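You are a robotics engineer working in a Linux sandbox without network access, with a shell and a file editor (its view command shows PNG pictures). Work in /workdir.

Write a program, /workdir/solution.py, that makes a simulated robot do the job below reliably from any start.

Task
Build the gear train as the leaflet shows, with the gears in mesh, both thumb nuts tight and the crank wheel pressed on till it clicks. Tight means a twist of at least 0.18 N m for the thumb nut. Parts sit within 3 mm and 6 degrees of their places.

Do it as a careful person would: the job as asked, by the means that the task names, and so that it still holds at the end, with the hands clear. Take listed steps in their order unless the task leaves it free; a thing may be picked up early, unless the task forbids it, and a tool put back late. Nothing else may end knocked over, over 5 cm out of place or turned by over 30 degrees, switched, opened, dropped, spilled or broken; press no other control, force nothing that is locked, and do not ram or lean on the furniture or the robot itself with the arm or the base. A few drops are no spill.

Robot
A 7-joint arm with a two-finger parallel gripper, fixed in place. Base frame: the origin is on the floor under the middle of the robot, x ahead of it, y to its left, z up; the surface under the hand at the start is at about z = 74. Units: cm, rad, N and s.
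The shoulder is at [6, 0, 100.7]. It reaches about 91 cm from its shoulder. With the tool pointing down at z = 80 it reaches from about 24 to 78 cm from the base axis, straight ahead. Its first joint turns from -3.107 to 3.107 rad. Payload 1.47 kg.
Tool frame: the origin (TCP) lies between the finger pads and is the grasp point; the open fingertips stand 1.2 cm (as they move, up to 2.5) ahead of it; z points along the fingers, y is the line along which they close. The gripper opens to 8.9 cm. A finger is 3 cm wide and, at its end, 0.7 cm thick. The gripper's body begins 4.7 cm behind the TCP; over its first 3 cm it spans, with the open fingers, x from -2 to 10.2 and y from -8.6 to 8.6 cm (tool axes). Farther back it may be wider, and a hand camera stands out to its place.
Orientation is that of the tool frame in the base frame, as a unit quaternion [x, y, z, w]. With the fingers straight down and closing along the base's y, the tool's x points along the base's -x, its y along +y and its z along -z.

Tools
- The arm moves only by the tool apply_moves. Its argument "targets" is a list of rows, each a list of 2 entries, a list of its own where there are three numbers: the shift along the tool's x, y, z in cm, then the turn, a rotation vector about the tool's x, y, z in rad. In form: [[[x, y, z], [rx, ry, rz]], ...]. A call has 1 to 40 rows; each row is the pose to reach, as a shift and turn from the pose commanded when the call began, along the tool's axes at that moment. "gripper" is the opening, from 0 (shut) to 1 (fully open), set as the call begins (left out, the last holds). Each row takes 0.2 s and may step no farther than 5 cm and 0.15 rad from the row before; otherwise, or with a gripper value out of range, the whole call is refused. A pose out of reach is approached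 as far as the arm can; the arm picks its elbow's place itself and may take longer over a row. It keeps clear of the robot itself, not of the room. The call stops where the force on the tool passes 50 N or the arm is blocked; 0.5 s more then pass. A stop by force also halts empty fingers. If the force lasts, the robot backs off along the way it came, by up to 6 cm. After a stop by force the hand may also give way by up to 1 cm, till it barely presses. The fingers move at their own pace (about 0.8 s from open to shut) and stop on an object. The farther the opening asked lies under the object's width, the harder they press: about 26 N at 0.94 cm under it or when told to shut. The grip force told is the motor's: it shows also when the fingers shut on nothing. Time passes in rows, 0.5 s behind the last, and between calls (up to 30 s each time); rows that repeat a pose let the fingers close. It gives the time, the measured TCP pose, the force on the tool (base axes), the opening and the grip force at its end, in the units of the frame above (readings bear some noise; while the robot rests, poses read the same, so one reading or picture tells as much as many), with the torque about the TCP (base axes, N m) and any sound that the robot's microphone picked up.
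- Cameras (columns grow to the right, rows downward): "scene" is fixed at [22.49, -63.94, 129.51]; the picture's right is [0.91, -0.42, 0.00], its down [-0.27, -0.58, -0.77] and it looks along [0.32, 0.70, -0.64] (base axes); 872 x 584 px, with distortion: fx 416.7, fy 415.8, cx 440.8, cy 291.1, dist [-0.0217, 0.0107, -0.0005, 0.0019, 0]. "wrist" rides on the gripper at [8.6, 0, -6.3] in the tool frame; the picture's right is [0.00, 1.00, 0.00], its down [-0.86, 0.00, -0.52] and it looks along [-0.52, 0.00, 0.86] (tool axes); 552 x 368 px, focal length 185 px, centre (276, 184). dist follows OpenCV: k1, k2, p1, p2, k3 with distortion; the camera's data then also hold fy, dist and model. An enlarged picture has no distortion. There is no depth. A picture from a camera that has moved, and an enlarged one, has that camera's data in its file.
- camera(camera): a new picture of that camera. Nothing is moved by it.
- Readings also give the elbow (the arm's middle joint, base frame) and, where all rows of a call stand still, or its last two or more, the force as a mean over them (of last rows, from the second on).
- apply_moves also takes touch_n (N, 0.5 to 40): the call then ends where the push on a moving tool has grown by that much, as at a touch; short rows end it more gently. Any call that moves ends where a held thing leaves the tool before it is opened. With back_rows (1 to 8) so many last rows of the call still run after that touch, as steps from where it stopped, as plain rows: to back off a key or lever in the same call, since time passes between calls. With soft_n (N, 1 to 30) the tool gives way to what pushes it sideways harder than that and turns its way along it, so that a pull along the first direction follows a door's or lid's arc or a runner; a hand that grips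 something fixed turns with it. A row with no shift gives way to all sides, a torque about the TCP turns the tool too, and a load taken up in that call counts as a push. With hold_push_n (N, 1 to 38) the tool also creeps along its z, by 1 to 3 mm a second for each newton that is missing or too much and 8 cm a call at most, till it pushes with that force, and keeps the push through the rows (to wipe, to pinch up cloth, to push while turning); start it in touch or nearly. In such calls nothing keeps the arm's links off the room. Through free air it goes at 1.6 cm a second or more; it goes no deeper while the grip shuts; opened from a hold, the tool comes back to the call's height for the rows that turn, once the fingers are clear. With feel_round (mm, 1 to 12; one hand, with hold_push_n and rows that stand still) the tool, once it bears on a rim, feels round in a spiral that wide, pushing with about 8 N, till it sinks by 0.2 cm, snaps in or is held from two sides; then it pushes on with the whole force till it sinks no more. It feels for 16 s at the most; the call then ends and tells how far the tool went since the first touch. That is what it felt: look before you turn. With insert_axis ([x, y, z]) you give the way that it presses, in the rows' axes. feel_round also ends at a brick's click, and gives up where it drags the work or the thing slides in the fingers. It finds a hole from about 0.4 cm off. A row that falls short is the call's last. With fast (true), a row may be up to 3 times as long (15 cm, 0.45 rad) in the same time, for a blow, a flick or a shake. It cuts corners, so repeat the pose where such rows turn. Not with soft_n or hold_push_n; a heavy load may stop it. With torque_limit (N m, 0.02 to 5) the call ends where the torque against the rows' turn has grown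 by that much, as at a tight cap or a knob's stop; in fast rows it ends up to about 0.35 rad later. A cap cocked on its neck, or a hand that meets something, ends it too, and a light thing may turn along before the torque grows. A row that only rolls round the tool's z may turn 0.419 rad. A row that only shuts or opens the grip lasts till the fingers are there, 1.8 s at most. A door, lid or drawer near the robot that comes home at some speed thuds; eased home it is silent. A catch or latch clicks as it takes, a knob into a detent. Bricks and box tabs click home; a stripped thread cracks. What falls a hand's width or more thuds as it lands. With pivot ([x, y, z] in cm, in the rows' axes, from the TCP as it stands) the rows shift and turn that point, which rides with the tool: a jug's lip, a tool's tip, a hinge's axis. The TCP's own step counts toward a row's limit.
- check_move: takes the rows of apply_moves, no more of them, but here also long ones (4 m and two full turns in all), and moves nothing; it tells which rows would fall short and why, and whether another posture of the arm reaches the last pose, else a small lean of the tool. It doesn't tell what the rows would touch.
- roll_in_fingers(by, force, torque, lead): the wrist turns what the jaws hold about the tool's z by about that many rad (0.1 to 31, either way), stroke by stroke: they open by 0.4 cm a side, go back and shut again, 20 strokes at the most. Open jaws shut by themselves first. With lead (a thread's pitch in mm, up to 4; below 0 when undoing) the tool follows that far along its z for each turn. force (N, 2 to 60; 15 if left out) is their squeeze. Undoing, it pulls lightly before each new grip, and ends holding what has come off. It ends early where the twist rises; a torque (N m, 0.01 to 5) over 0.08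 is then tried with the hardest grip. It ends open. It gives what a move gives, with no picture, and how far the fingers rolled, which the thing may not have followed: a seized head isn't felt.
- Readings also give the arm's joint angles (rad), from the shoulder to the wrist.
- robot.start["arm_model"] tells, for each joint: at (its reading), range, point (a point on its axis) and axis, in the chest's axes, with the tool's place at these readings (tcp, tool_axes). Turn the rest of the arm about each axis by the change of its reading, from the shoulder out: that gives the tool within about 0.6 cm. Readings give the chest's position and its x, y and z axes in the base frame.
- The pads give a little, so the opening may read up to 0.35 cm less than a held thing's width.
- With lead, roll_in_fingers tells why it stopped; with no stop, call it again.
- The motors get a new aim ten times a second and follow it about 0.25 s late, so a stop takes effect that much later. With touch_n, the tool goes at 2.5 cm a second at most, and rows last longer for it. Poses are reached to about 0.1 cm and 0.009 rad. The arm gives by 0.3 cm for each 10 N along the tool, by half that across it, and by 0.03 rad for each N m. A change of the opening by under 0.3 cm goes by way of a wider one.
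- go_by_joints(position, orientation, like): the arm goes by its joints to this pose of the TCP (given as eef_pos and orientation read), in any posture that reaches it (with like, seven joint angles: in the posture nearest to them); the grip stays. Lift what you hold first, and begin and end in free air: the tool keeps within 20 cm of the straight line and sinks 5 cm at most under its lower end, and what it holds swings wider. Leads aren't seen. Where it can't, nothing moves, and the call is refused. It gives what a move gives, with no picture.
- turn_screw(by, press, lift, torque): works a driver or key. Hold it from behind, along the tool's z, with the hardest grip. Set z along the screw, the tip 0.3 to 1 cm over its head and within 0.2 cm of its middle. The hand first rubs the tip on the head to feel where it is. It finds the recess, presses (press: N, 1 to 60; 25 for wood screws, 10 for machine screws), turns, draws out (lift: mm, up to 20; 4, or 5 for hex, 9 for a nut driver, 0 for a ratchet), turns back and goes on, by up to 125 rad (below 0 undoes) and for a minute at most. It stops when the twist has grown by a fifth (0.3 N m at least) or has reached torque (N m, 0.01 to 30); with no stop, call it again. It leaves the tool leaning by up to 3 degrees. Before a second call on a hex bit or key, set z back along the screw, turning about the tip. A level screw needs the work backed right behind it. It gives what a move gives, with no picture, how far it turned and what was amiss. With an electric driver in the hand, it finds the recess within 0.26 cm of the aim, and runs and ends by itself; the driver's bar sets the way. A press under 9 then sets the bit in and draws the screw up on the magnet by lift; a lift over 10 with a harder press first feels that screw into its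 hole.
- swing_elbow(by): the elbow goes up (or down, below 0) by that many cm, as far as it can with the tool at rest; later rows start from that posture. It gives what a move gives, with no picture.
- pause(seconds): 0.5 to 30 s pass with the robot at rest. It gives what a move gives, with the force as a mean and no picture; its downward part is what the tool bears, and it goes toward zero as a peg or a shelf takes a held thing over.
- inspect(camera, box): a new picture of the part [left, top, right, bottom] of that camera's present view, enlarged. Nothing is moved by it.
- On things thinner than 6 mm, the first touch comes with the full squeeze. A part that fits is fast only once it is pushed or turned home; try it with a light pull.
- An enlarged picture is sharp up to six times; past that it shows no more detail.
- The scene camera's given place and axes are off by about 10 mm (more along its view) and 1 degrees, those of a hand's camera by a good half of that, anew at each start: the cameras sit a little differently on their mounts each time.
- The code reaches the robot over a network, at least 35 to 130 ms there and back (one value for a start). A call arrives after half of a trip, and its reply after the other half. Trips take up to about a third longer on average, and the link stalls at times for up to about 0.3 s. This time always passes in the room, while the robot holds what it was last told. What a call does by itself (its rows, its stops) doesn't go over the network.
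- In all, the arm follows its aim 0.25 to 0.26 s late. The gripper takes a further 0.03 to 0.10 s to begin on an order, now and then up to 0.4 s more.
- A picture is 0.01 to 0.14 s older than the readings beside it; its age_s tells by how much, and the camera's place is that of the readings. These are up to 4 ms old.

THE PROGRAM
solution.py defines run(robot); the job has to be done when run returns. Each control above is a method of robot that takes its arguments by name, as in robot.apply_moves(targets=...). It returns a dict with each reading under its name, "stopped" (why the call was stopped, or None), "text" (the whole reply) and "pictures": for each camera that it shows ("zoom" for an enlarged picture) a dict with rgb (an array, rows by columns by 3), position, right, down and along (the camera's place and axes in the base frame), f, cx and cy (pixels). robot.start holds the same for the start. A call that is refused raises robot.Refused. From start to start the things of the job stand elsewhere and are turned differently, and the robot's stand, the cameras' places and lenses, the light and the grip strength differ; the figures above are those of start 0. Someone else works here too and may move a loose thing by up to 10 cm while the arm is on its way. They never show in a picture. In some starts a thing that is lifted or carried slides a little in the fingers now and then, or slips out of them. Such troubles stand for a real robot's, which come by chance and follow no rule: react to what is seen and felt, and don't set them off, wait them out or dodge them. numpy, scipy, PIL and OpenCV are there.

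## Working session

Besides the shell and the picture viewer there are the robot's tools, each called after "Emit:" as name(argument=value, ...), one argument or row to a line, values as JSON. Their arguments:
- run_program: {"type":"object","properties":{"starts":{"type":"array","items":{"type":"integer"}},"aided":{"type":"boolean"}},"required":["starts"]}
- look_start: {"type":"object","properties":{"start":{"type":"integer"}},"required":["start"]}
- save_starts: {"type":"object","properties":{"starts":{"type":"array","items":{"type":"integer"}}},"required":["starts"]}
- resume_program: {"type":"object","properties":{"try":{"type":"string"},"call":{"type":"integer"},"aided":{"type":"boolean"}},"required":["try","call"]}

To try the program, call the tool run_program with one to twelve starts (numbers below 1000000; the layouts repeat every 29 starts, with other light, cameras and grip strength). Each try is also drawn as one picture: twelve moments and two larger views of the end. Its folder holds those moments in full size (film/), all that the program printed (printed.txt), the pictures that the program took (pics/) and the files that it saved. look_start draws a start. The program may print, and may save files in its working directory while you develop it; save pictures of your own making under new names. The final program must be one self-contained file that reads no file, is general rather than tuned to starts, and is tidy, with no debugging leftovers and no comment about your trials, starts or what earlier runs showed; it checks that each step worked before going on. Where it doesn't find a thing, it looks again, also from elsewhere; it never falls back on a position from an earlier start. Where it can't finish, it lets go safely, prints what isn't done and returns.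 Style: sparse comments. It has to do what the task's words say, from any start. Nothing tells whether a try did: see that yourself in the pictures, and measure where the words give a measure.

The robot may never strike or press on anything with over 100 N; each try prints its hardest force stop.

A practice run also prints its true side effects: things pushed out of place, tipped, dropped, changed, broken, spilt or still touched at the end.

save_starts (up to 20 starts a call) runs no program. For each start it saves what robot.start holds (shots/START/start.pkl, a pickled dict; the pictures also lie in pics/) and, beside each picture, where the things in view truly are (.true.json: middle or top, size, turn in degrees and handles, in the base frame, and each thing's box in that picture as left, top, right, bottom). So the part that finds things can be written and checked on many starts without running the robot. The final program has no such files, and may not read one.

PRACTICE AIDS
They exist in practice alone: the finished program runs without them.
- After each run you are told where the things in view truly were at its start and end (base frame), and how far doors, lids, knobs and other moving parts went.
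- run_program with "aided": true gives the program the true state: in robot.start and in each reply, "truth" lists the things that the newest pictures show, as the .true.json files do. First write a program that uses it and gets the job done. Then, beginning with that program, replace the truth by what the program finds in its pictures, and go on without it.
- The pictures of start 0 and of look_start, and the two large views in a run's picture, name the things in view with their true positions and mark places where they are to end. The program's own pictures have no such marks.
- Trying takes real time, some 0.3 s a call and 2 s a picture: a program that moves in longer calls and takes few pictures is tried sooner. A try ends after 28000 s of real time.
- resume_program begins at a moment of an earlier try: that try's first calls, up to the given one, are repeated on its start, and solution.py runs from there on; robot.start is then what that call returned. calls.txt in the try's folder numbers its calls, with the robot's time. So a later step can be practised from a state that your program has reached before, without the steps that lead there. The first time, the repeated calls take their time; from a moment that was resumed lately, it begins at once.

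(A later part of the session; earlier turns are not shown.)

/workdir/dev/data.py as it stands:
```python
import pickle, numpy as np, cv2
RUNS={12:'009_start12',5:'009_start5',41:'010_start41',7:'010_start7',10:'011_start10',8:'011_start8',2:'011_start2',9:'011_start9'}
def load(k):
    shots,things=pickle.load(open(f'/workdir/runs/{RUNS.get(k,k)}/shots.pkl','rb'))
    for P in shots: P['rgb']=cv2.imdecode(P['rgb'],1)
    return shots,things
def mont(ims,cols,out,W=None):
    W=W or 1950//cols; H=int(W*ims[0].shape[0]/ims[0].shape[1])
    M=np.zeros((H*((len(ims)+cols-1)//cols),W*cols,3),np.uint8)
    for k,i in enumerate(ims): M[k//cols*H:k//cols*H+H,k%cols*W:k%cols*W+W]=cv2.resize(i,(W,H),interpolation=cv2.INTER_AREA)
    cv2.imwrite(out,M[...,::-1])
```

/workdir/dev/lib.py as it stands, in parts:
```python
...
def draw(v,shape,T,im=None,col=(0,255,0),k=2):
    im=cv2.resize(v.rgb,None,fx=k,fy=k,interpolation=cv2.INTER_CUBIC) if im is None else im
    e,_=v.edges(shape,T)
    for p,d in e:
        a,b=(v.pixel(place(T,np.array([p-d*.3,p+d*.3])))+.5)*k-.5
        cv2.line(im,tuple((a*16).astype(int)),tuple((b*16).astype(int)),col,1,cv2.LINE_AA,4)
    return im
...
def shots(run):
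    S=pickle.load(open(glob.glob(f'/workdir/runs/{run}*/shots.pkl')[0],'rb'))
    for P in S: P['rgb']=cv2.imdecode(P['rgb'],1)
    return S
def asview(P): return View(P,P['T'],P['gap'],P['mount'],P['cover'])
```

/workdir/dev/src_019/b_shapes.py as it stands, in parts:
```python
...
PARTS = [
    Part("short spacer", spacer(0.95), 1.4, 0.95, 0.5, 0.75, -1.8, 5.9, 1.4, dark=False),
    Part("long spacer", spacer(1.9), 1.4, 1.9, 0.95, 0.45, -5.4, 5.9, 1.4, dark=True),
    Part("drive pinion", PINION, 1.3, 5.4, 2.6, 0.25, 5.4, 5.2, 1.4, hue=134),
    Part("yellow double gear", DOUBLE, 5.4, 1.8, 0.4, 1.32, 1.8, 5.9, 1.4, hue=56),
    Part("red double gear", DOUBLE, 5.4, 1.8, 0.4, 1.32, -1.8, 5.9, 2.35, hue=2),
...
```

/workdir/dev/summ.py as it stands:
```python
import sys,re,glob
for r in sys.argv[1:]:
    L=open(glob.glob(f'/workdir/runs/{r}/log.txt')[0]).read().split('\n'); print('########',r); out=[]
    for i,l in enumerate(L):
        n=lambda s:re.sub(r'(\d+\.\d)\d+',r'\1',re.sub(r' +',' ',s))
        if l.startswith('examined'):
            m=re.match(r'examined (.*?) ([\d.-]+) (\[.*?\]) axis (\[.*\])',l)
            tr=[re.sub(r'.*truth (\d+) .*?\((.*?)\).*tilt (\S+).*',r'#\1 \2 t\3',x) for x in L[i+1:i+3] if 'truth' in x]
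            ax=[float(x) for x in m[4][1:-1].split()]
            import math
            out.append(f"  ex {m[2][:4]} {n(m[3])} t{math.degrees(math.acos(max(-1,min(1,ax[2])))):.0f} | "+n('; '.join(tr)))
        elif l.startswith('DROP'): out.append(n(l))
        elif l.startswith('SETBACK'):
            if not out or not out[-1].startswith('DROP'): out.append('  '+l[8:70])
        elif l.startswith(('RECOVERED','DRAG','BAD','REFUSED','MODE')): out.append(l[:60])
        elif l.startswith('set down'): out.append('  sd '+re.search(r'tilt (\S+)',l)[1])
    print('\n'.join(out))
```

Emit:
run_program(
  starts=[31,32,34,35,36,41,42,43],
  aided=true,
)

```text
start 31: the program ran to its end; ended at 1174 s after 538 calls; force stops 0; side effects: none; picture: runs/020_start31/film.png
truly, at the start (base frame, cm): short spacer middle [72.9, -1.3, 74.5], turned 150.0 degrees; long spacer middle [36.8, 6.4, 74.9], turned -139.0 degrees; drive pinion middle [40.9, 5.6, 76.7], turned -132.0 degrees; yellow double gear middle [53.1, 22.2, 75.3], turned -88.0 degrees; red double gear middle [42.1, 20.0, 74.9], turned -143.0 degrees; blue output gear middle [68.9, 22.2, 75.0], turned -85.0 degrees; bridge plate middle [54.8, -37.3, 74.8], turned 1.0 degrees; thumb nut middle [73.5, -6.7, 74.7], turned -131.0 degrees; thumb nut middle [71.5, 3.3, 74.7], turned -49.0 degrees; crank wheel middle [74.0, -18.2, 75.5], turned 171.0 degrees; gear tray middle [61.0, 18.0, 74.6], turned -90.0 degrees
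truly, at the end (base frame, cm): drive pinion middle [58.0, -1.6, 78.1], turned -47.0 degrees; yellow double gear middle [58.0, -5.2, 76.3], turned 10.0 degrees; red double gear middle [58.0, -8.8, 77.2], turned -147.0 degrees; blue output gear middle [58.0, -12.4, 77.9], turned 5.0 degrees; bridge plate middle [58.0, -7.1, 79.0], turned -90.0 degrees; thumb nut middle [58.0, -16.6, 80.1], turned -145.0 degrees; thumb nut middle [57.9, 2.6, 80.1], turned -72.0 degrees; crank wheel middle [58.0, -1.6, 81.5], turned 170.0 degrees; gear train base middle [58.0, -7.0, 77.3], turned -90.0 degrees; gear tray middle [61.0, 18.0, 74.6], turned -90.0 degrees; gear train leaflet middle [89.1, -7.9, 87.3], turned -89.0 degrees; fittings tray middle [54.7, -32.3, 74.6], turned -89.0 degrees
The gear train is built.
MODE A

start 32: the program ran to its end; ended at 3531 s after 1238 calls; force stops 0; side effects: none; picture: runs/020_start32/film.png
truly, at the start (base frame, cm): short spacer middle [40.5, 12.3, 74.5], turned -125.0 degrees; long spacer middle [70.8, -15.7, 74.9], turned -60.0 degrees; drive pinion middle [72.1, -10.4, 76.7], turned -89.0 degrees; yellow double gear middle [53.1, 17.2, 75.3], turned -88.0 degrees; red double gear middle [73.7, 0.1, 74.9], turned 153.0 degrees; blue output gear middle [68.9, 17.2, 75.0], turned -85.0 degrees; bridge plate middle [63.3, -40.7, 74.8], turned 4.0 degrees; thumb nut middle [73.3, -21.7, 74.7], turned -111.0 degrees; thumb nut middle [40.9, -12.0, 74.7], turned 1.0 degrees; crank wheel middle [68.5, -31.3, 75.9], turned -154.0 degrees; gear tray middle [61.0, 13.0, 74.6], turned -90.0 degrees; gear train base middle [58.0, -12.0, 77.3], turned -90.0 degrees
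truly, at the end (base frame, cm): drive pinion middle [58.0, -6.6, 78.1], turned -13.0 degrees; yellow double gear middle [57.9, -10.2, 76.3], turned -177.0 degrees; red double gear middle [57.9, -13.8, 77.2], turned 146.0 degrees; blue output gear middle [58.0, -17.4, 77.9], turned -170.0 degrees; bridge plate middle [58.0, -12.1, 79.0], turned -90.0 degrees; thumb nut middle [58.0, -2.4, 80.1], turned 130.0 degrees; thumb nut middle [57.9, -21.6, 80.1], turned -18.0 degrees; crank wheel middle [78.0, -13.4, 76.2], turned 3.0 degrees; gear train leaflet middle [89.3, -13.0, 87.3], turned -91.0 degrees; gear train base middle [58.0, -12.0, 77.3], turned -90.0 degrees; fittings tray middle [62.9, -35.7, 74.6], turned -85.0 degrees; gear tray middle [61.0, 13.0, 74.6], turned -90.0 degrees
Stopped (crank wheel: it lay too close to something). Not mounted: crank wheel.
MODE A

start 34: the program ran to its end; ended at 1815 s after 760 calls; force stops 0; side effects: none; picture: runs/020_start34/film.png
truly, at the start (base frame, cm): short spacer middle [76.6, 10.6, 74.5], turned -129.0 degrees; long spacer middle [43.8, 40.5, 74.9], turned -158.0 degrees; drive pinion middle [42.9, 6.6, 76.7], turned 2.0 degrees; yellow double gear middle [53.1, 37.2, 75.3], turned -88.0 degrees; red double gear middle [73.1, 18.3, 74.9], turned -53.0 degrees; blue output gear middle [68.9, 37.2, 75.0], turned -85.0 degrees; bridge plate middle [63.6, -21.2, 74.8], turned 6.0 degrees; thumb nut middle [44.3, -0.5, 74.7], turned 101.0 degrees; thumb nut middle [73.7, 5.6, 74.7], turned 5.0 degrees; crank wheel middle [68.5, -11.6, 75.9], turned -152.0 degrees; gear train base middle [58.0, 8.0, 77.3], turned -90.0 degrees
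truly, at the end (base frame, cm): drive pinion middle [57.9, 13.3, 78.1], turned 17.0 degrees; yellow double gear middle [57.9, 9.8, 76.3], turned 126.0 degrees; red double gear middle [57.9, 6.2, 77.2], turned -16.0 degrees; blue output gear middle [57.9, 2.5, 77.9], turned -47.0 degrees; bridge plate middle [57.8, 7.9, 79.0], turned -90.0 degrees; thumb nut middle [57.9, 17.5, 80.1], turned 79.0 degrees; thumb nut middle [57.9, -1.7, 80.1], turned 106.0 degrees; crank wheel middle [57.9, 13.3, 81.5], turned -88.0 degrees; gear train base middle [57.9, 7.9, 77.3], turned -90.0 degrees; gear tray middle [61.0, 33.0, 74.6], turned -90.0 degrees; gear train leaflet middle [90.0, 8.0, 87.3], turned -90.0 degrees; fittings tray middle [63.0, -16.3, 74.6], turned -83.0 degrees
The gear train is built.
MODE A

start 35: the program ran to its end; ended at 1433 s after 601 calls; force stops 0; side effects: none; picture: runs/020_start35/film.png
truly, at the start (base frame, cm): short spacer middle [74.1, -13.1, 74.5], turned -166.0 degrees; long spacer middle [38.0, 12.8, 74.9], turned 4.0 degrees; drive pinion middle [65.5, 13.0, 77.1], turned -94.0 degrees; yellow double gear middle [53.1, 22.2, 75.3], turned -88.0 degrees; red double gear middle [72.8, 2.6, 74.9], turned 173.0 degrees; blue output gear middle [42.0, 18.4, 74.6], turned -179.0 degrees; bridge plate middle [60.9, -35.4, 74.8], turned -3.0 degrees; thumb nut middle [43.2, -11.1, 74.7], turned -61.0 degrees; thumb nut middle [71.9, -4.6, 74.7], turned -69.0 degrees; crank wheel middle [67.4, -26.7, 75.9], turned -161.0 degrees; gear train base middle [58.0, -7.0, 77.3], turned -90.0 degrees; fittings tray middle [61.2, -30.4, 74.6], turned -93.0 degrees; gear tray middle [61.0, 18.0, 74.6], turned -90.0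 degrees
truly, at the end (base frame, cm): drive pinion middle [58.0, -1.6, 78.1], turned -105.0 degrees; yellow double gear middle [58.0, -5.2, 76.3], turned -169.0 degrees; red double gear middle [58.0, -8.8, 77.2], turned 173.0 degrees; blue output gear middle [58.0, -12.4, 77.9], turned 179.0 degrees; bridge plate middle [57.9, -7.0, 79.0], turned -90.0 degrees; thumb nut middle [58.0, 2.6, 80.1], turned -65.0 degrees; thumb nut middle [58.0, -16.6, 80.1], turned -92.0 degrees; crank wheel middle [58.0, -1.6, 81.5], turned 81.0 degrees; gear train base middle [58.0, -7.0, 77.3], turned -90.0 degrees; gear tray middle [61.0, 18.0, 74.6], turned -90.0 degrees; gear train leaflet middle [88.9, -1.9, 87.3], turned -91.0 degrees; fittings tray middle [61.2, -30.4, 74.6], turned -93.0 degrees
The gear train is built.
MODE A

start 36: the program ran to its end; ended at 1014 s after 387 calls; force stops 0; side effects: none; picture: runs/020_start36/film.png
truly, at the start (base frame, cm): short spacer middle [52.0, 12.8, 74.5], turned -100.0 degrees; long spacer middle [45.8, 7.3, 74.9], turned -34.0 degrees; drive pinion middle [76.5, -6.5, 76.7], turned -165.0 degrees; yellow double gear middle [38.8, 13.8, 74.9], turned -35.0 degrees; red double gear middle [61.0, 27.2, 75.3], turned -90.0 degrees; blue output gear middle [68.9, 27.2, 75.0], turned -85.0 degrees; bridge plate middle [66.1, -44.7, 74.4], turned 160.0 degrees; thumb nut middle [38.3, -5.5, 74.7], turned 140.0 degrees; thumb nut middle [42.1, 2.8, 74.7], turned -31.0 degrees; crank wheel middle [74.2, -12.6, 75.5], turned 128.0 degrees; gear train base middle [58.0, -2.0, 77.3], turned -90.0 degrees; gear tray middle [61.0, 23.0, 74.6], turned -90.0 degrees
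truly, at the end (base frame, cm): drive pinion middle [58.0, 3.4, 78.1], turned 91.0 degrees; yellow double gear middle [57.9, -0.2, 76.3], turned -34.0 degrees; red double gear middle [57.9, -3.8, 77.2], turned -55.0 degrees; blue output gear middle [57.9, -7.4, 77.9], turned 11.0 degrees; bridge plate middle [58.0, -2.1, 79.0], turned -90.0 degrees; thumb nut middle [57.9, -11.6, 80.1], turned 122.0 degrees; thumb nut middle [58.0, 7.6, 80.1], turned -53.0 degrees; crank wheel middle [58.0, 3.4, 81.5], turned 128.0 degrees; gear train base middle [58.0, -2.0, 77.3], turned -90.0 degrees; gear tray middle [61.0, 23.0, 74.6], turned -90.0 degrees; gear train leaflet middle [90.0, -2.0, 87.3], turned -90.0 degrees; fittings tray middle [62.0, -27.0, 74.6], turned -90.0 degrees
The gear train is built.
MODE A

start 41: the program ran to its end; ended at 1572 s after 682 calls; force stops 0; side effects: none; picture: runs/020_start41/film.png
truly, at the start (base frame, cm): short spacer middle [44.7, 35.9, 74.5], turned 75.0 degrees; long spacer middle [66.4, 22.3, 74.9], turned -78.0 degrees; drive pinion middle [74.8, 4.9, 76.7], turned 93.0 degrees; yellow double gear middle [40.5, 18.7, 74.9], turned 136.0 degrees; red double gear middle [44.3, 27.4, 74.9], turned 93.0 degrees; blue output gear middle [68.9, 37.2, 75.0], turned -85.0 degrees; bridge plate middle [62.7, -22.2, 74.8], turned 3.0 degrees; thumb nut middle [40.0, 2.3, 74.7], turned 97.0 degrees; thumb nut middle [47.9, 5.0, 74.7], turned 149.0 degrees; crank wheel middle [68.2, -12.9, 75.9], turned -155.0 degrees; gear tray middle [61.0, 33.0, 74.6], turned -90.0 degrees; gear train base middle [58.0, 8.0, 77.3], turned -90.0 degrees
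truly, at the end (base frame, cm): drive pinion middle [57.9, 13.4, 78.1], turned 99.0 degrees; yellow double gear middle [57.9, 9.7, 76.3], turned -135.0 degrees; red double gear middle [57.9, 6.2, 77.2], turned 159.0 degrees; blue output gear middle [58.0, 2.6, 77.9], turned -60.0 degrees; bridge plate middle [58.0, 7.9, 79.0], turned -90.0 degrees; thumb nut middle [57.9, 17.6, 80.1], turned 13.0 degrees; thumb nut middle [57.9, -1.6, 80.1], turned 128.0 degrees; crank wheel middle [57.9, 13.4, 81.5], turned 75.0 degrees; gear train base middle [57.9, 8.0, 77.3], turned -90.0 degrees; gear tray middle [61.0, 33.0, 74.6], turned -90.0 degrees; gear train leaflet middle [88.1, 7.0, 87.3], turned -89.0 degrees; fittings tray middle [62.5, -17.2, 74.6], turned -87.0 degrees
The gear train is built.
MODE A

start 42: the program ran to its end; ended at 1791 s after 825 calls; force stops 0; side effects: none; picture: runs/020_start42/film.png
truly, at the start (base frame, cm): short spacer middle [71.7, 1.5, 74.5], turned 179.0 degrees; long spacer middle [37.6, 6.7, 74.9], turned -132.0 degrees; drive pinion middle [71.6, -17.2, 76.7], turned 99.0 degrees; yellow double gear middle [53.1, 17.2, 75.3], turned -88.0 degrees; red double gear middle [61.0, 17.2, 75.3], turned -90.0 degrees; blue output gear middle [68.9, 17.2, 75.0], turned -85.0 degrees; bridge plate middle [60.7, -42.1, 74.8], turned -1.0 degrees; thumb nut middle [75.9, -2.3, 74.7], turned -126.0 degrees; thumb nut middle [76.8, -10.2, 74.7], turned -14.0 degrees; crank wheel middle [66.8, -33.1, 75.9], turned -159.0 degrees; gear tray middle [61.0, 13.0, 74.6], turned -90.0 degrees
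truly, at the end (base frame, cm): drive pinion middle [58.0, -6.6, 78.1], turned 88.0 degrees; yellow double gear middle [58.0, -10.2, 76.3], turned -73.0 degrees; red double gear middle [58.0, -13.8, 77.2], turned -40.0 degrees; blue output gear middle [58.0, -17.4, 77.9], turned 78.0 degrees; bridge plate middle [58.0, -12.0, 79.0], turned -90.0 degrees; thumb nut middle [58.0, -21.6, 80.1], turned -90.0 degrees; thumb nut middle [57.9, -2.4, 80.1], turned 97.0 degrees; crank wheel middle [58.0, -6.6, 81.5], turned -159.0 degrees; gear train base middle [58.0, -12.0, 77.3], turned -90.0 degrees; gear tray middle [61.0, 13.0, 74.6], turned -90.0 degrees; gear train leaflet middle [90.0, -12.0, 87.3], turned -90.0 degrees; fittings tray middle [60.8, -37.1, 74.6], turned -90.0 degrees
The gear train is built.
MODE A

start 43: the program ran to its end; ended at 2445 s after 877 calls; force stops 0; side effects: none; picture: runs/020_start43/film.png
truly, at the start (base frame, cm): short spacer middle [39.9, -4.4, 74.5], turned 44.0 degrees; long spacer middle [42.7, 4.7, 74.9], turned -163.0 degrees; drive pinion middle [76.6, 10.6, 76.7], turned -159.0 degrees; yellow double gear middle [43.8, 15.2, 74.9], turned -53.0 degrees; red double gear middle [42.9, 23.8, 74.9], turned -96.0 degrees; blue output gear middle [68.9, 27.2, 75.0], turned -85.0 degrees; bridge plate middle [62.0, -32.0, 74.8], turned -1.0 degrees; thumb nut middle [74.2, -11.5, 74.7], turned 64.0 degrees; thumb nut middle [39.7, -15.3, 74.7], turned -28.0 degrees; crank wheel middle [68.0, -23.0, 75.9], turned -158.0 degrees; gear train base middle [58.0, -2.0, 77.3], turned -90.0 degrees; gear tray middle [61.0, 23.0, 74.6], turned -90.0 degrees; fittings tray middle [62.0, -27.0, 74.6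], turned -90.0 degrees
truly, at the end (base frame, cm): drive pinion middle [58.0, 3.3, 78.1], turned 56.0 degrees; yellow double gear middle [58.0, -0.2, 76.3], turned -19.0 degrees; red double gear middle [58.0, -3.9, 77.2], turned -106.0 degrees; blue output gear middle [57.9, -7.5, 77.9], turned 2.0 degrees; bridge plate middle [58.0, -2.0, 79.0], turned -90.0 degrees; thumb nut middle [57.9, -11.7, 80.1], turned -135.0 degrees; thumb nut middle [58.0, 7.5, 80.1], turned -137.0 degrees; crank wheel middle [58.0, 3.3, 81.5], turned 78.0 degrees; gear train base middle [58.0, -2.1, 77.3], turned -90.0 degrees; gear tray middle [61.0, 23.0, 74.6], turned -90.0 degrees; gear train leaflet middle [90.0, -2.0, 87.3], turned -90.0 degrees; fittings tray middle [62.0, -27.0, 74.6], turned -90.0 degrees
The gear train is built.
MODE A
```

```bash
cd /workdir/dev; python summ.py 020_start32 020_start43 | cut -c1-130
```

```text
######## 020_start32
MODE A
  short spacer it was not where it had been seen
  ex 0.16 [40.3 13.1 73.9 ] t0 | #28 35.3 8.2 74.5 t0
  ex 0.95 [35.2 8.1 73.9] t0 | #49 35.3 8.2 74.5 t0
DROP long spacer [ 60.0 -15.9 81.5 ]
  ex 0.94 [ 60.0 -16.0 75.1 ] t0 | #60 60.1 -16.0 76.1 t0
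DROP drive pinion [54.3 -7.3 81.5 ]
  ex 0.71 [54.2 -7.3 75.1] t0 | #71 54.3 -7.3 77.9 t0
  bridge plate it slipped from the fingers
  ex 0.78 [ 62.7 -31.4 74.8] t5 | #100 62.7 -31.5 75.3 t4
  sd 0.000
  bridge plate it had to be stood up
  ex 0.85 [ 40.5 -30.8 73.9] t0 | #105 40.5 -30.8 74.4 t0
  bridge plate injected after mounting
  ex 0.70 [ 58.0 -12.0 78.5] t0 | #112 58.1 -12.1 79.0 t0
  ex 0.88 [ 73.3 -21.6 73.9] t0 | #119 73.3 -21.7 74.7 t0; #119 40.9 -12.0 74.7 t0
DROP first thumb nut [ 68.8 -15.5 78.8 ]
  ex 0.04 [ 66.5 -12.6 77.3] t119 | #124 65.0 -11.4 75.3 t90; #124 40.9 -12.0 74.7 t0
  ex 0.17 [ 57.7 -15.4 79.3] t0 | #145 65.0 -11.4 75.3 t90; #145 40.9 -12.0 74.7 t0
  ex 0.74 [ 65.7 -11.5 75.2] t89 | #148 65.0 -11.4 75.3 t90; #148 40.9 -12.0 74.7 t0
  sd 1.200
  first thumb nut it had to be stood up
  ex 0.90 [40.8 4.4 73.9] t0 | #153 40.8 4.5 74.7 t0; #153 40.9 -12.0 74.7 t0
  ex 0.94 [ 40.9 -12.0 73.9] t0 | #162 58.0 -2.4 80.1 t0; #162 40.9 -12.0 74.7 t0
DROP crank wheel [ 59.9 -11.9 81.2 ]
  ex 0.21 [ 60.0 -10.2 73.9] t0 | #173 77.8 -13.2 76.2 t90
  ex 0.45 [ 54.0 -12.5 76.3 ] t105 | #194 77.8 -13.2 76.2 t90
  ex 0.32 [ 53.7 -11.3 75.6] t73 | #197 77.8 -13.2 76.2 t90
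DRAG crank wheel [ 54.817 -12.718  81.067] [-3.5  0.   0. ]
  crank wheel it lay too close to something
  ex 0.44 [ 54.0 -10.8 76.2] t105 | #202 77.8 -13.2 76.2 t90
  ex 0.27 [ 53.3 -11.9 77.4] t82 | #205 77.8 -13.2 76.2 t90
  ex 0.40 [ 54.2 -12.3 76.8] t106 | #226 77.8 -13.2 76.2 t90
  ex 0.30 [ 53.7 -10.3 75.7] t73 | #229 77.8 -13.2 76.2 t90
  ex 0.38 [ 54.1 -10.1 76.5] t108 | #232 77.8 -13.2 76.2 t90
  ex 0.47 [57.6 -8.3 77.0] t106 | #235 77.8 -13.2 76.2 t90
DRAG crank wheel [56.871 -8.389 81.8  ] [-3.031  1.75   0.  
  crank wheel it lay too close to something
  ex 0.32 [53.9 -8.7 79.4] t92 | #239 77.8 -13.2 76.2 t90
  ex 0.36 [57.6 -8.3 77.1] t107 | #242 77.8 -13.2 76.2 t90
  ex 0.42 [ 54.2 -12.2 77.0] t102 | #263 77.8 -13.2 76.2 t90
  ex 0.31 [ 53.7 -11.4 75.8] t73 | #266 77.8 -13.2 76.2 t90
  ex 0.32 [ 54.1 -11.1 76.1] t104 | #269 77.8 -13.2 76.2 t90
  ex 0.27 [ 53.4 -11.5 76.2] t82 | #272 77.8 -13.2 76.2 t90
  ex 0.31 [ 77.6 -13.5 76.6] t139 | #275 77.8 -13.2 76.2 t90
  ex 0.61 [ 77.7 -14.7 76.1] t89 | #278 77.8 -13.2 76.2 t90
DRAG crank wheel [ 77.283 -14.308  81.026] [-3.5  0.   0. ]
  crank wheel the fingers did not get hold of it
  ex 0.20 [ 76.9 -15.2 73.9] t0 | #283 77.6 -13.4 76.2 t90
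  ex 0.44 [ 54.1 -12.7 76.3] t106 | #304 77.6 -13.4 76.2 t90
  ex 0.23 [ 55.7 -10.4 73.9] t0 | #307 77.6 -13.4 76.2 t90
  ex 0.39 [ 54.1 -10.9 76.1] t104 | #310 77.6 -13.4 76.2 t90
  ex 0.25 [ 53.3 -11.9 77.3] t83 | #313 77.6 -13.4 76.2 t90
  ex 0.64 [ 77.6 -14.8 76.1 ] t90 | #316 77.6 -13.4 76.2 t90
DRAG crank wheel [ 77.246 -14.367  81.071] [-3.5  0.   0. ]
  crank wheel the fingers did not get hold of it
  ex 0.25 [ 76.8 -11.1 77.5] t51 | #321 78.0 -13.4 76.2 t90
  ex 0.47 [ 54.0 -10.9 76.3] t105 | #342 78.0 -13.4 76.2 t90
  ex 0.25 [ 55.7 -12.1 73.9] t0 | #345 78.0 -13.4 76.2 t90
DRAG crank wheel [ 55.328 -10.583  81.064] [-3.5  0.   0. ]
  crank wheel it lay too close to something
  ex 0.45 [ 53.8 -11.4 76.1] t98 | #349 78.0 -13.4 76.2 t90
  ex 0.25 [56.2 -9.3 74.0] t14 | #352 78.0 -13.4 76.2 t90
  ex 0.45 [ 54.1 -12.1 76.2] t105 | #373 78.0 -13.4 76.2 t90
  ex 0.26 [ 53.3 -12.1 77.2] t83 | #376 78.0 -13.4 76.2 t90
  ex 0.31 [ 54.1 -11.1 76.1] t96 | #379 78.0 -13.4 76.2 t90
  ex 0.30 [ 53.6 -12.3 76.7] t82 | #382 78.0 -13.4 76.2 t90
  ex 0.28 [ 77.9 -13.7 76.7] t136 | #385 78.0 -13.4 76.2 t90
  ex 0.63 [ 78.0 -14.9 76.1] t90 | #388 78.0 -13.4 76.2 t90
DRAG crank wheel [ 77.691 -14.485  81.077] [-3.5  0.   0. ]
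  crank wheel it lay too close to something
  ex 0.59 [ 78.0 -14.9 76.1] t91 | #392 78.0 -13.4 76.2 t90
DRAG crank wheel [ 77.686 -14.392  81.087] [-3.5  0.   0. ]
  crank wheel it lay too close to something
  ex 0.63 [ 78.0 -14.9 76.2 ] t90 | #396 78.0 -13.4 76.2 t90
DRAG crank wheel [ 77.517 -14.515  81.169] [-3.5  0.   0. ]
  crank wheel it lay too close to something
  ex 0.65 [ 78.0 -14.9 76.1 ] t90 | #400 78.0 -13.4 76.2 t90
DRAG crank wheel [ 77.639 -14.412  81.048] [-3.5  0.   0. ]
  crank wheel it lay too close to something
  ex 0.56 [ 78.0 -14.9 76.2] t89 | #404 78.0 -13.4 76.2 t90
DRAG crank wheel [ 77.578 -14.495  81.159] [-3.5  0.   0. ]
  crank wheel it lay too close to something
  ex 0.63 [ 78.0 -14.9 76.1] t90 | #408 78.0 -13.4 76.2 t90
DRAG crank wheel [ 77.682 -14.486  81.066] [-3.5  0.   0. ]
  crank wheel it lay too close to something
  ex 0.65 [ 78.0 -14.9 76.1 ] t90 | #412 78.0 -13.4 76.2 t90
DRAG crank wheel [ 77.728 -14.479  81.107] [-3.5  0.   0. ]
  crank wheel it lay too close to something
  ex 0.64 [ 78.0 -14.9 76.1] t90 | #416 78.0 -13.4 76.2 t90
DRAG crank wheel [ 77.582 -14.464  81.082] [-3.5  0.   0. ]
  crank wheel it lay too close to something
######## 020_start43
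MODE A
DROP long spacer [50.1 0.8 79.4 ]
  ex 0.00 [50.1 0.8 0. ] t0 | #34 40.6 1.2 74.9 t0
  ex 1.00 [40.6 1.2 73.9] t0 | #55 40.6 1.2 74.9 t0
DROP drive pinion [58.0 2.9 81.5]
  ex 0.00 [58.0 2.8 0. ] t0 | #66 63.8 -8.5 74.9 t98
  ex 0.52 [ 63.2 -11.1 75.2] t98 | #87 63.8 -8.5 74.9 t98
  sd 1.100
  drive pinion it had to be stood up
  ex 0.80 [70.3 -1.0 73.9] t0 | #92 70.3 -1.0 76.7 t0
DROP red double gear [58.1 -3.9 82. ]
  ex 0.68 [58.0 -3.7 76.3] t0 | #109 58.0 -3.8 77.2 t0
  ex 0.93 [ 39.7 -15.2 73.9] t0 | #128 74.2 -11.5 74.7 t0; #128 39.7 -15.3 74.7 t0
DROP first thumb nut [57.2 4.2 81.8 ]
  ex 0.35 [57.9 3.3 79.4] t0 | #133 74.2 -11.5 74.7 t0; #133 54.5 7.9 75.9 t180
  ex 0.33 [57.9 3.3 79.3] t0 | #136 74.2 -11.5 74.7 t0; #136 54.5 7.9 75.9 t180
  ex 0.74 [54.4 7.8 76.5] t177 | #157 74.2 -11.5 74.7 t0; #157 54.5 7.9 75.9 t180
  sd 1.200
  first thumb nut it had to be stood up
  ex 0.68 [42.8 -0.6 75.3] t91 | #162 74.2 -11.5 74.7 t0; #162 42.5 0.0 75.3 t90
  sd 1.200
  first thumb nut it had to be stood up
  ex 0.91 [40.1 2.9 73.9] t0 | #167 74.2 -11.5 74.7 t0; #167 40.2 2.9 74.7 t0
  ex 0.95 [ 74.1 -11.5 73.9] t0 | #176 74.2 -11.5 74.7 t0; #176 58.0 7.6 80.1 t0
DROP second thumb nut [ 69.8 -12.5 78.7 ]
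  ex 0.20 [ 71.3 -13.7 77.8] t146 | #181 73.6 -13.1 74.7 t180; #181 58.0 7.6 80.1 t0
  ex 0.77 [ 73.5 -13.0 73.6] t3 | #202 73.6 -13.1 74.7 t180; #202 58.0 7.6 80.1 t0
  second thumb nut it did not come tight
  ex 0.70 [ 57.9 -11.6 80.7] t177 | #209 58.0 -11.7 80.1 t180; #209 58.0 7.6 80.1 t0
  sd 1.200
  second thumb nut it had to be stood up
  ex 0.69 [44.3 -8.5 75.2 ] t88 | #214 44.5 -9.2 75.3 t90; #214 58.0 7.6 80.1 t0
  sd 1.200
  second thumb nut it had to be stood up
  ex 0.94 [45.0 -9.3 73.9] t0 | #219 45.0 -9.4 74.7 t0; #219 58.0 7.6 80.1 t0
  second thumb nut injected after mounting
  ex 0.92 [ 57.9 -11.6 79.3] t0 | #226 58.0 -11.6 80.1 t0; #226 58.0 7.6 80.1 t0
  crank wheel it was not where it had been seen
  ex 0.20 [ 66.6 -19.8 76.8] t53 | #235 61.2 -26.5 75.9 t0
  ex 0.93 [ 61.1 -26.4 74.3 ] t0 | #256 61.2 -26.5 75.9 t0
DROP crank wheel [ 59.8 -14.6 81.8]
  ex 0.59 [ 63.1 -16.0 76.2] t144 | #261 62.9 -16.9 75.0 t142
  sd -0.550
  crank wheel it had to be stood up
  ex 0.94 [ 65.8 -25.4 74.3] t0 | #266 65.9 -25.4 75.9 t0
```

```bash
cd /workdir/dev; python summ.py 020_start31 020_start34 020_start35 020_start41 020_start42 | cut -c1-110
```

```text
######## 020_start31
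MODE A
DROP long spacer [50.5 -3.5 80.3 ]
  ex 0.12 [53.9 -4.1 76.3 ] t93 | #34 41.6 -3.6 74.7 t90
  ex 0.80 [40.6 -3.6 74.6] t89 | #55 41.6 -3.6 74.7 t90
  sd 1.200
  long spacer it had to be stood up
  ex 0.97 [42.1 -5.3 74.0] t0 | #60 42.2 -5.3 74.9 t0
DROP drive pinion [57.8 2.6 81.5 ]
  ex 0.00 [57.8 2.6 0. ] t0 | #71 51.8 -9.6 74.9 t98
  ex 0.52 [ 52.6 -12.0 75.3] t99 | #92 51.8 -9.6 74.9 t98
  sd 1.200
  drive pinion it had to be stood up
  ex 0.76 [44.9 -7.3 73.9] t0 | #97 45.0 -7.3 76.7 t0
  ex 0.89 [71.5 3.3 74.0] t0 | #130 73.5 -6.7 74.7 t0; #130 71.5 3.3 74.7 t0
  ex 0.91 [73.5 -6.6 74.0] t0 | #141 73.5 -6.7 74.7 t0; #141 57.9 2.6 80.1 t0
DROP second thumb nut [ 58.1 -16.5 81.3 ]
  ex 0.91 [ 58.0 -16.5 79.9] t0 | #146 58.0 -16.6 80.7 t0; #146 57.9 2.6 80.1 t0
DROP crank wheel [66.6 -8.8 79.1 ]
  ex 0.84 [69.4 -9.3 73.9] t0 | #155 69.4 -9.4 75.5 t0
######## 020_start34
MODE A
DROP short spacer [68.0 8.6 79.2 ]
  ex 0.96 [68.0 8.6 74.0] t0 | #28 68.1 8.6 74.5 t0
DROP long spacer [59.2 1.2 81.2]
  ex 0.92 [59.2 1.2 75.2] t0 | #39 59.2 1.3 76.1 t0
DROP yellow double gear [62.1 9.3 81.7 ]
  ex 0.65 [63.2 9.3 74.8 ] t20 | #56 63.5 9.4 75.7 t20
  sd 0.500
  yellow double gear it had to be stood up
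  ex 0.73 [45.5 8.6 73.9] t0 | #61 45.5 8.7 74.9 t0
DROP red double gear [68.2 14.1 78.7 ]
  ex 0.66 [68.2 12.3 73.9] t0 | #72 68.3 12.4 74.9 t0
DROP blue output gear [58.7 3.1 81.9]
  ex 0.00 [58.7 3.1 0. ] t0 | #83 65.2 0.5 74.6 t180
  ex 0.72 [65.1 0.5 75.1] t180 | #104 65.2 0.5 74.6 t180
  sd 1.250
  blue output gear it had to be stood up
  ex 0.74 [48.0 5.6 75.2] t180 | #109 48.0 5.7 74.6 t180
  sd 1.200
  blue output gear it had to be stood up
  ex 0.84 [44.4 13.5 73.9] t0 | #114 44.5 13.5 74.6 t0
DROP bridge plate [60.7 -0.1 81.3]
  ex 0.84 [64.4 0.0 74.8] t8 | #125 64.5 0.0 75.2 t173
  sd 0.100
  bridge plate it had to be stood up
  ex 0.88 [42.8 8.7 73.9] t0 | #130 42.9 8.8 74.4 t180
  ex 0.94 [44.2 -0.5 73.9] t0 | #139 44.3 -0.5 74.7 t0; #139 73.7 5.6 74.7 t0
  first thumb nut injected after mounting
  ex 0.92 [57.9 17.6 79.4] t0 | #146 57.9 17.6 80.1 t0; #146 73.7 5.6 74.7 t0
  ex 0.91 [73.7 5.5 74.0] t0 | #153 57.9 17.6 80.1 t0; #153 73.7 5.6 74.7 t0
DROP second thumb nut [56.5 -1.7 81.4]
  ex 0.19 [58.0 -2.3 78.7] t43 | #158 57.9 17.6 80.1 t0; #158 50.2 -1.1 74.7 t0
  ex 0.94 [50.1 -1.1 74.0] t0 | #179 57.9 17.6 80.1 t0; #179 50.2 -1.1 74.7 t0
  second thumb nut injected after mounting
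  ex 0.92 [57.9 -1.6 79.4] t0 | #186 57.9 17.5 80.1 t0; #186 57.9 -1.7 80.1 t0
DROP crank wheel [63.6 0.8 79.5 ]
  ex 0.85 [63.4 0.8 74.7] t19 | #195 63.9 0.8 76.1 t20
  sd 0.400
  crank wheel it had to be stood up
  ex 0.90 [70.4 3.7 73.9] t0 | #200 70.5 3.7 75.5 t0
######## 020_start35
MODE A
DROP short spacer [ 67.3 -11.2 79.2 ]
  ex 0.29 [68.9 -8.5 75.4] t6 | #28 68.6 -7.5 74.5 t0
  ex 0.98 [68.6 -7.4 73.9] t0 | #31 68.6 -7.5 74.5 t0
DROP first thumb nut [57.0 4.1 81.6 ]
  ex 0.72 [56.0 5.9 75.3] t176 | #78 56.0 6.0 74.7 t180; #78 71.9 -4.6 74.7 t0
  sd 1.200
  first thumb nut it had to be stood up
  ex 0.66 [45.5 -1.5 75.2 ] t90 | #83 45.5 -0.8 75.3 t90; #83 71.9 -4.6 74.7 t0
  sd 1.200
  first thumb nut it had to be stood up
  ex 0.97 [44.9 -0.4 74.0] t0 | #88 45.0 -0.4 74.7 t0; #88 71.9 -4.6 74.7 t0
  first thumb nut injected after mounting
  ex 0.93 [57.9 2.5 79.3] t0 | #95 58.0 2.6 80.1 t0; #95 71.9 -4.6 74.7 t0
  second thumb nut it was not where it had been seen
  ex 0.00 [71.8 -4.5 0. ] t0 | #104 58.0 2.6 80.1 t0; #104 72.0 3.2 74.7 t0
  ex 0.92 [71.9 3.2 73.9] t0 | #125 58.0 2.6 80.1 t0; #125 72.0 3.2 74.7 t0
DROP crank wheel [59.1 -3.5 81.8 ]
  ex 0.23 [60.1 -5.8 75.1] t0 | #136 64.8 5.9 76.2 t90
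  ex 0.32 [54.0 -6.4 76.1] t102 | #157 64.8 5.9 76.2 t90
  ex 0.29 [53.4 -7.0 77.8] t85 | #160 64.8 5.9 76.2 t90
  ex 0.71 [63.7 4.8 76.1] t90 | #163 64.8 5.9 76.2 t90
  sd 1.200
  crank wheel it had to be stood up
  ex 0.92 [69.9 -0.6 73.9] t0 | #168 70.0 -0.6 75.5 t0
######## 020_start41
MODE A
DROP short spacer [58.7 6.4 81.3 ]
  ex 0.27 [58.0 6.1 75.3] t0 | #28 61.1 10.7 75.7 t0
  ex 0.97 [61.1 10.7 75.1] t0 | #49 61.1 10.7 75.7 t0
DROP long spacer [54.4 1.0 81.5]
  ex 0.90 [54.4 1.0 75.2] t0 | #60 54.4 1.1 76.1 t0
  long spacer it slipped from the fingers
  ex 0.94 [55.6 1.4 75.2] t0 | #65 55.6 1.4 76.1 t0
DROP yellow double gear [51.2 12.9 79.9 ]
  ex 0.73 [51.0 12.9 73.9] t0 | #82 51.1 13.0 74.9 t0
DROP red double gear [48.2 21.3 78.9 ]
  ex 0.78 [47.5 21.0 73.9] t0 | #93 47.5 21.1 74.9 t0
DROP blue output gear [57.8 2.6 81.8]
  ex 0.07 [55.1 3.5 80.7 ] t124 | #104 54.6 -0.9 75.8 t180
  ex 0.56 [54.5 -0.8 76.3] t180 | #125 54.6 -0.9 75.8 t180
  sd 1.300
  blue output gear it had to be stood up
  ex 0.56 [42.6 13.4 76.7] t90 | #130 42.6 12.9 76.7 t90
  sd -0.500
  blue output gear it had to be stood up
  ex 0.82 [42.5 15.2 73.9] t0 | #135 42.5 15.2 74.6 t0
  blue output gear injected after mounting
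  ex 0.72 [57.9 2.6 77.2] t0 | #142 58.0 2.6 77.9 t0
  ex 0.95 [40.0 2.3 73.9] t0 | #155 40.0 2.3 74.7 t0; #155 47.9 5.0 74.7 t0
DROP first thumb nut [44.3 5.7 78.4 ]
  ex 0.89 [44.2 5.7 73.9] t0 | #160 44.3 5.7 74.7 t0; #160 47.9 5.0 74.7 t0
  ex 0.93 [47.8 5.0 73.9] t0 | #169 57.9 17.6 80.1 t0; #169 47.9 5.0 74.7 t0
DROP crank wheel [57.4 11.8 81.7 ]
  ex 0.22 [55.7 10.0 75.2] t0 | #180 35.2 14.6 75.5 t0
  ex 0.92 [35.1 14.5 73.9] t0 | #201 35.2 14.6 75.5 t0
######## 020_start42
MODE A
DROP short spacer [ 57.8 -13.4 81.1]
  ex 0.32 [ 54.7 -13.4 76.9] t107 | #28 56.8 -8.9 75.7 t0
  ex 0.32 [ 54.2 -15.0 75.1 ] t69 | #31 56.8 -8.9 75.7 t0
  ex 0.82 [56.7 -8.9 75.2] t0 | #52 56.8 -8.9 75.7 t0
DROP drive pinion [ 69.7 -15.6 78.3 ]
  ex 0.60 [ 69.8 -15.6 74.0] t0 | #69 69.8 -15.7 76.7 t0
DROP yellow double gear [54.4 -6.8 81.8 ]
  ex 0.67 [54.5 -7. 75.2] t0 | #80 54.5 -7.0 76.1 t0
DROP blue output gear [ 58.8 -18.9 81.8 ]
  ex 0.13 [ 62.3 -18.4 78.6] t89 | #97 64.3 -18.6 74.9 t165
  ex 0.66 [ 64.4 -18.5 75.4] t165 | #118 64.3 -18.6 74.9 t165
  sd 1.300
  blue output gear it had to be stood up
  ex 0.81 [ 42.9 -18.6 73.9] t0 | #123 42.9 -18.7 74.6 t0
DROP bridge plate [ 61.2 -12.4 81.3 ]
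  ex 0.80 [ 64.3 -12.3 73.9 ] t0 | #134 64.3 -12.4 74.4 t180
  ex 0.81 [ 76.7 -10.1 73.9] t0 | #143 75.9 -2.3 74.7 t0; #143 76.8 -10.2 74.7 t0
DROP first thumb nut [56.2 -2.9 81.8 ]
  ex 0.24 [56.5 -5.1 80.5] t51 | #148 75.9 -2.3 74.7 t0; #148 43.5 -3.6 74.7 t180
  ex 0.78 [43.5 -3.6 75.3] t180 | #169 75.9 -2.3 74.7 t0; #169 43.5 -3.6 74.7 t180
  sd 1.200
  first thumb nut it had to be stood up
  ex 0.65 [41.8 -3.3 75.3] t90 | #174 75.9 -2.3 74.7 t0; #174 42.2 -2.7 75.3 t90
  sd 1.200
  first thumb nut it had to be stood up
  ex 0.88 [42.4 -2.2 74.0] t0 | #179 75.9 -2.3 74.7 t0; #179 42.4 -2.2 74.7 t0
  ex 0.94 [75.9 -2.2 74.0] t0 | #190 75.9 -2.3 74.7 t0; #190 57.9 -2.4 80.1 t0
BAD GRIP 0.020
  second thumb nut the fingers did not get hold of it
  ex 0.00 [75.9 -2.2 0. ] t0 | #195 76.6 3.4 74.7 t0; #195 57.9 -2.4 80.1 t0
  ex 0.92 [76.5 3.4 74.0] t0 | #216 76.6 3.4 74.7 t0; #216 57.9 -2.4 80.1 t0
DROP second thumb nut [ 61.6 -18.0 80.5 ]
  ex 0.69 [ 64.6 -18.8 75.3] t176 | #221 64.5 -18.9 74.7 t180; #221 57.9 -2.4 80.1 t0
  sd 1.200
  second thumb nut it had to be stood up
  ex 0.64 [ 70.0 -10.9 75.3] t89 | #226 69.9 -11.6 75.3 t90; #226 57.9 -2.4 80.1 t0
  sd 1.200
  second thumb nut it had to be stood up
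  ex 0.93 [ 70.0 -14.4 74.0] t0 | #231 70.1 -14.4 74.7 t0; #231 57.9 -2.4 80.1 t0
```

```bash
cd /workdir/dev; cat > z3.py <<'EOF'
from lib import *
byname={p.name:p for p in PARTS}
rows=[]
for run,i in (('020_start32',392),('020_start32',194),('020_start34',130),('020_start32',105)):
    S=shots(run); P=S[i]
    rows.append(np.hstack([draw(asview(Q),byname[P['name']].shape,P['pose'],k=1) if 'crank' in P['name'] else Q['rgb'] for Q in S[i-2:i+1]]))
cv2.imwrite('z1.png',cv2.cvtColor(np.vstack(rows),cv2.COLOR_RGB2BGR))
EOF
python z3.py; grep -A9 "^DRAG" ../runs/020_start32/log.txt | sed -n '40,62p' | cut -c1-220; grep "^grip crank" ../runs/020_start32/log.txt | tail -4 | cut -c1-200; grep leaflet ../runs/020_start32/log.txt | tail -2
```

```text
  move [ 75.064 -14.23   84.55 ] 4 {} err [-0.174  0.06  -0.22 ] [ 0.     0.    -0.003] F [-0.5, -0.6, 0.1] gap 0.01 t 2582.7 
  move [ 74.302 -14.049  89.   ] 3 {} err [ 0.038 -0.081  0.16 ] [-0.    -0.003 -0.   ] F [0.0, -0.5, -0.3] gap 0.01 t 2583.9 
SETBACK crank wheel the fingers did not get hold of it
===== crank wheel 5
--
DRAG crank wheel [ 55.328 -10.583  81.064] [-3.5  0.   0. ]
  move [ 53.76 -10.79  88.72] 3 {} err [-0.06 -0.04  0.06] [-0.    -0.002 -0.002] F [0.7, 0.2, 1.3] gap 5.76 t 2753.6 
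  move [ 55.328 -10.583  85.064] 2 {'gripper': 0.0} err [-0.078  0.103 -0.114] [-0.004 -0.001  0.001] F [1.1, 0.1, -0.1] gap 0.01 t 2757.0 
  move [ 55.328 -10.583  80.264] 13 {'touch_n': 2} err [ 0.182 -0.167  0.486] [0.004 0.001 0.001] F [0.1, -0.3, 0.7] gap 0.01 t 2760.2 stopped in row 13: the force on the tool changed by as much as was asked; the command
  move [ 52.01 -10.75  80.75] 15 {'hold_push_n': 3, 'soft_n': 8} err [ 0.01  0.01 -1.89] [ 0. -0. -0.] F [-0.1, 0.4, 0.0] gap 0.01 t 2763.7 
  move [ 52.02 -10.74  82.86] 3 {} err [-0.14 -0.03 -0.02] [ 0. -0. -0.] F [-0.6, 0.6, -0.8] gap 0.01 t 2764.9 
  move [ 51.88 -10.77  89.  ] 3 {} err [0.18 0.03 0.18] [ 0. -0. -0.] F [0.4, -0.5, 0.0] gap 0.01 t 2766.1 
SETBACK crank wheel it lay too close to something
===== crank wheel 6
  move [ 50.84  -10.94   89.775] 2 {'gripper': 1.0} err [-0.08  -0.03  -0.025] [-0.001  0.005 -0.   ] F [-1.6, 0.3, 0.6] gap 7.92 t 2769.1 
--
DRAG crank wheel [ 77.691 -14.485  81.077] [-3.5  0.   0. ]
  move [ 77.7  -13.61  88.92] 3 {} err [-0.12  0.12  0.  ] [-0.  0.  0.] F [0.1, -0.6, 0.7] gap 5.06 t 3109.0 
  move [ 74.947 -13.93   85.077] 3 {'gripper': 0.0} err [-0.017 -0.12  -0.027] [ 0.004  0.001 -0.002] F [-0.3, 0.5, 0.1] gap 0.0 t 3111.4 
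  move [ 77.691 -14.485  80.277] 15 {'touch_n': 2} err [-0.901  0.305  1.393] [ 0.003 -0.    -0.002] F [-0.9, 0.5, 0.0] gap 0.0 t 3114.2 out of reach, approached as far as the arm can: row 11 (row 11: the arm is stretche
  move [ 74.829 -13.787  85.67 ] 4 {} err [ 0.091 -0.113 -0.01 ] [0.001 0.001 0.   ] F [-0.6, -0.2, -0.8] gap 0.0 t 3115.5 
  move [ 74.136 -13.742  89.   ] 2 {} err [-0.076  0.112  0.16 ] [ 0.  0. -0.] F [0.3, -1.0, -0.2] gap 0.0 t 3116.6 
SETBACK crank wheel it lay too close to something
grip crank wheel [ 78.043 -14.937  76.19 ] 1.573 ([4.762 0.3   0.    0.    0.45  0.7  ] back 0.000 room -0.452 cost 28.384)
grip crank wheel [ 78.095 -14.945  76.19 ] 1.573 ([ 1.624  0.3    0.     0.    -0.45   0.7  ] back 0.000 room -0.492 cost 29.715)
grip crank wheel [ 78.093 -14.925  76.161] 1.564 ([4.768 0.3   0.    0.    0.45  0.7  ] back 0.000 room -0.503 cost 30.050)
grip crank wheel [ 78.079 -14.905  76.161] 1.564 ([4.769 0.3   0.    0.    0.45  0.7  ] back 0.000 room -0.491 cost 29.670)
trays (([60.95  12.991] -0.001) ([ 62.831 -35.692] 0.082)) leaflet ([ 79.72  -13.011] 1.550)
trays (([60.967 12.973] -0.001) ([ 62.811 -35.732] 0.083)) leaflet ([ 79.752 -12.732] 1.551)
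```

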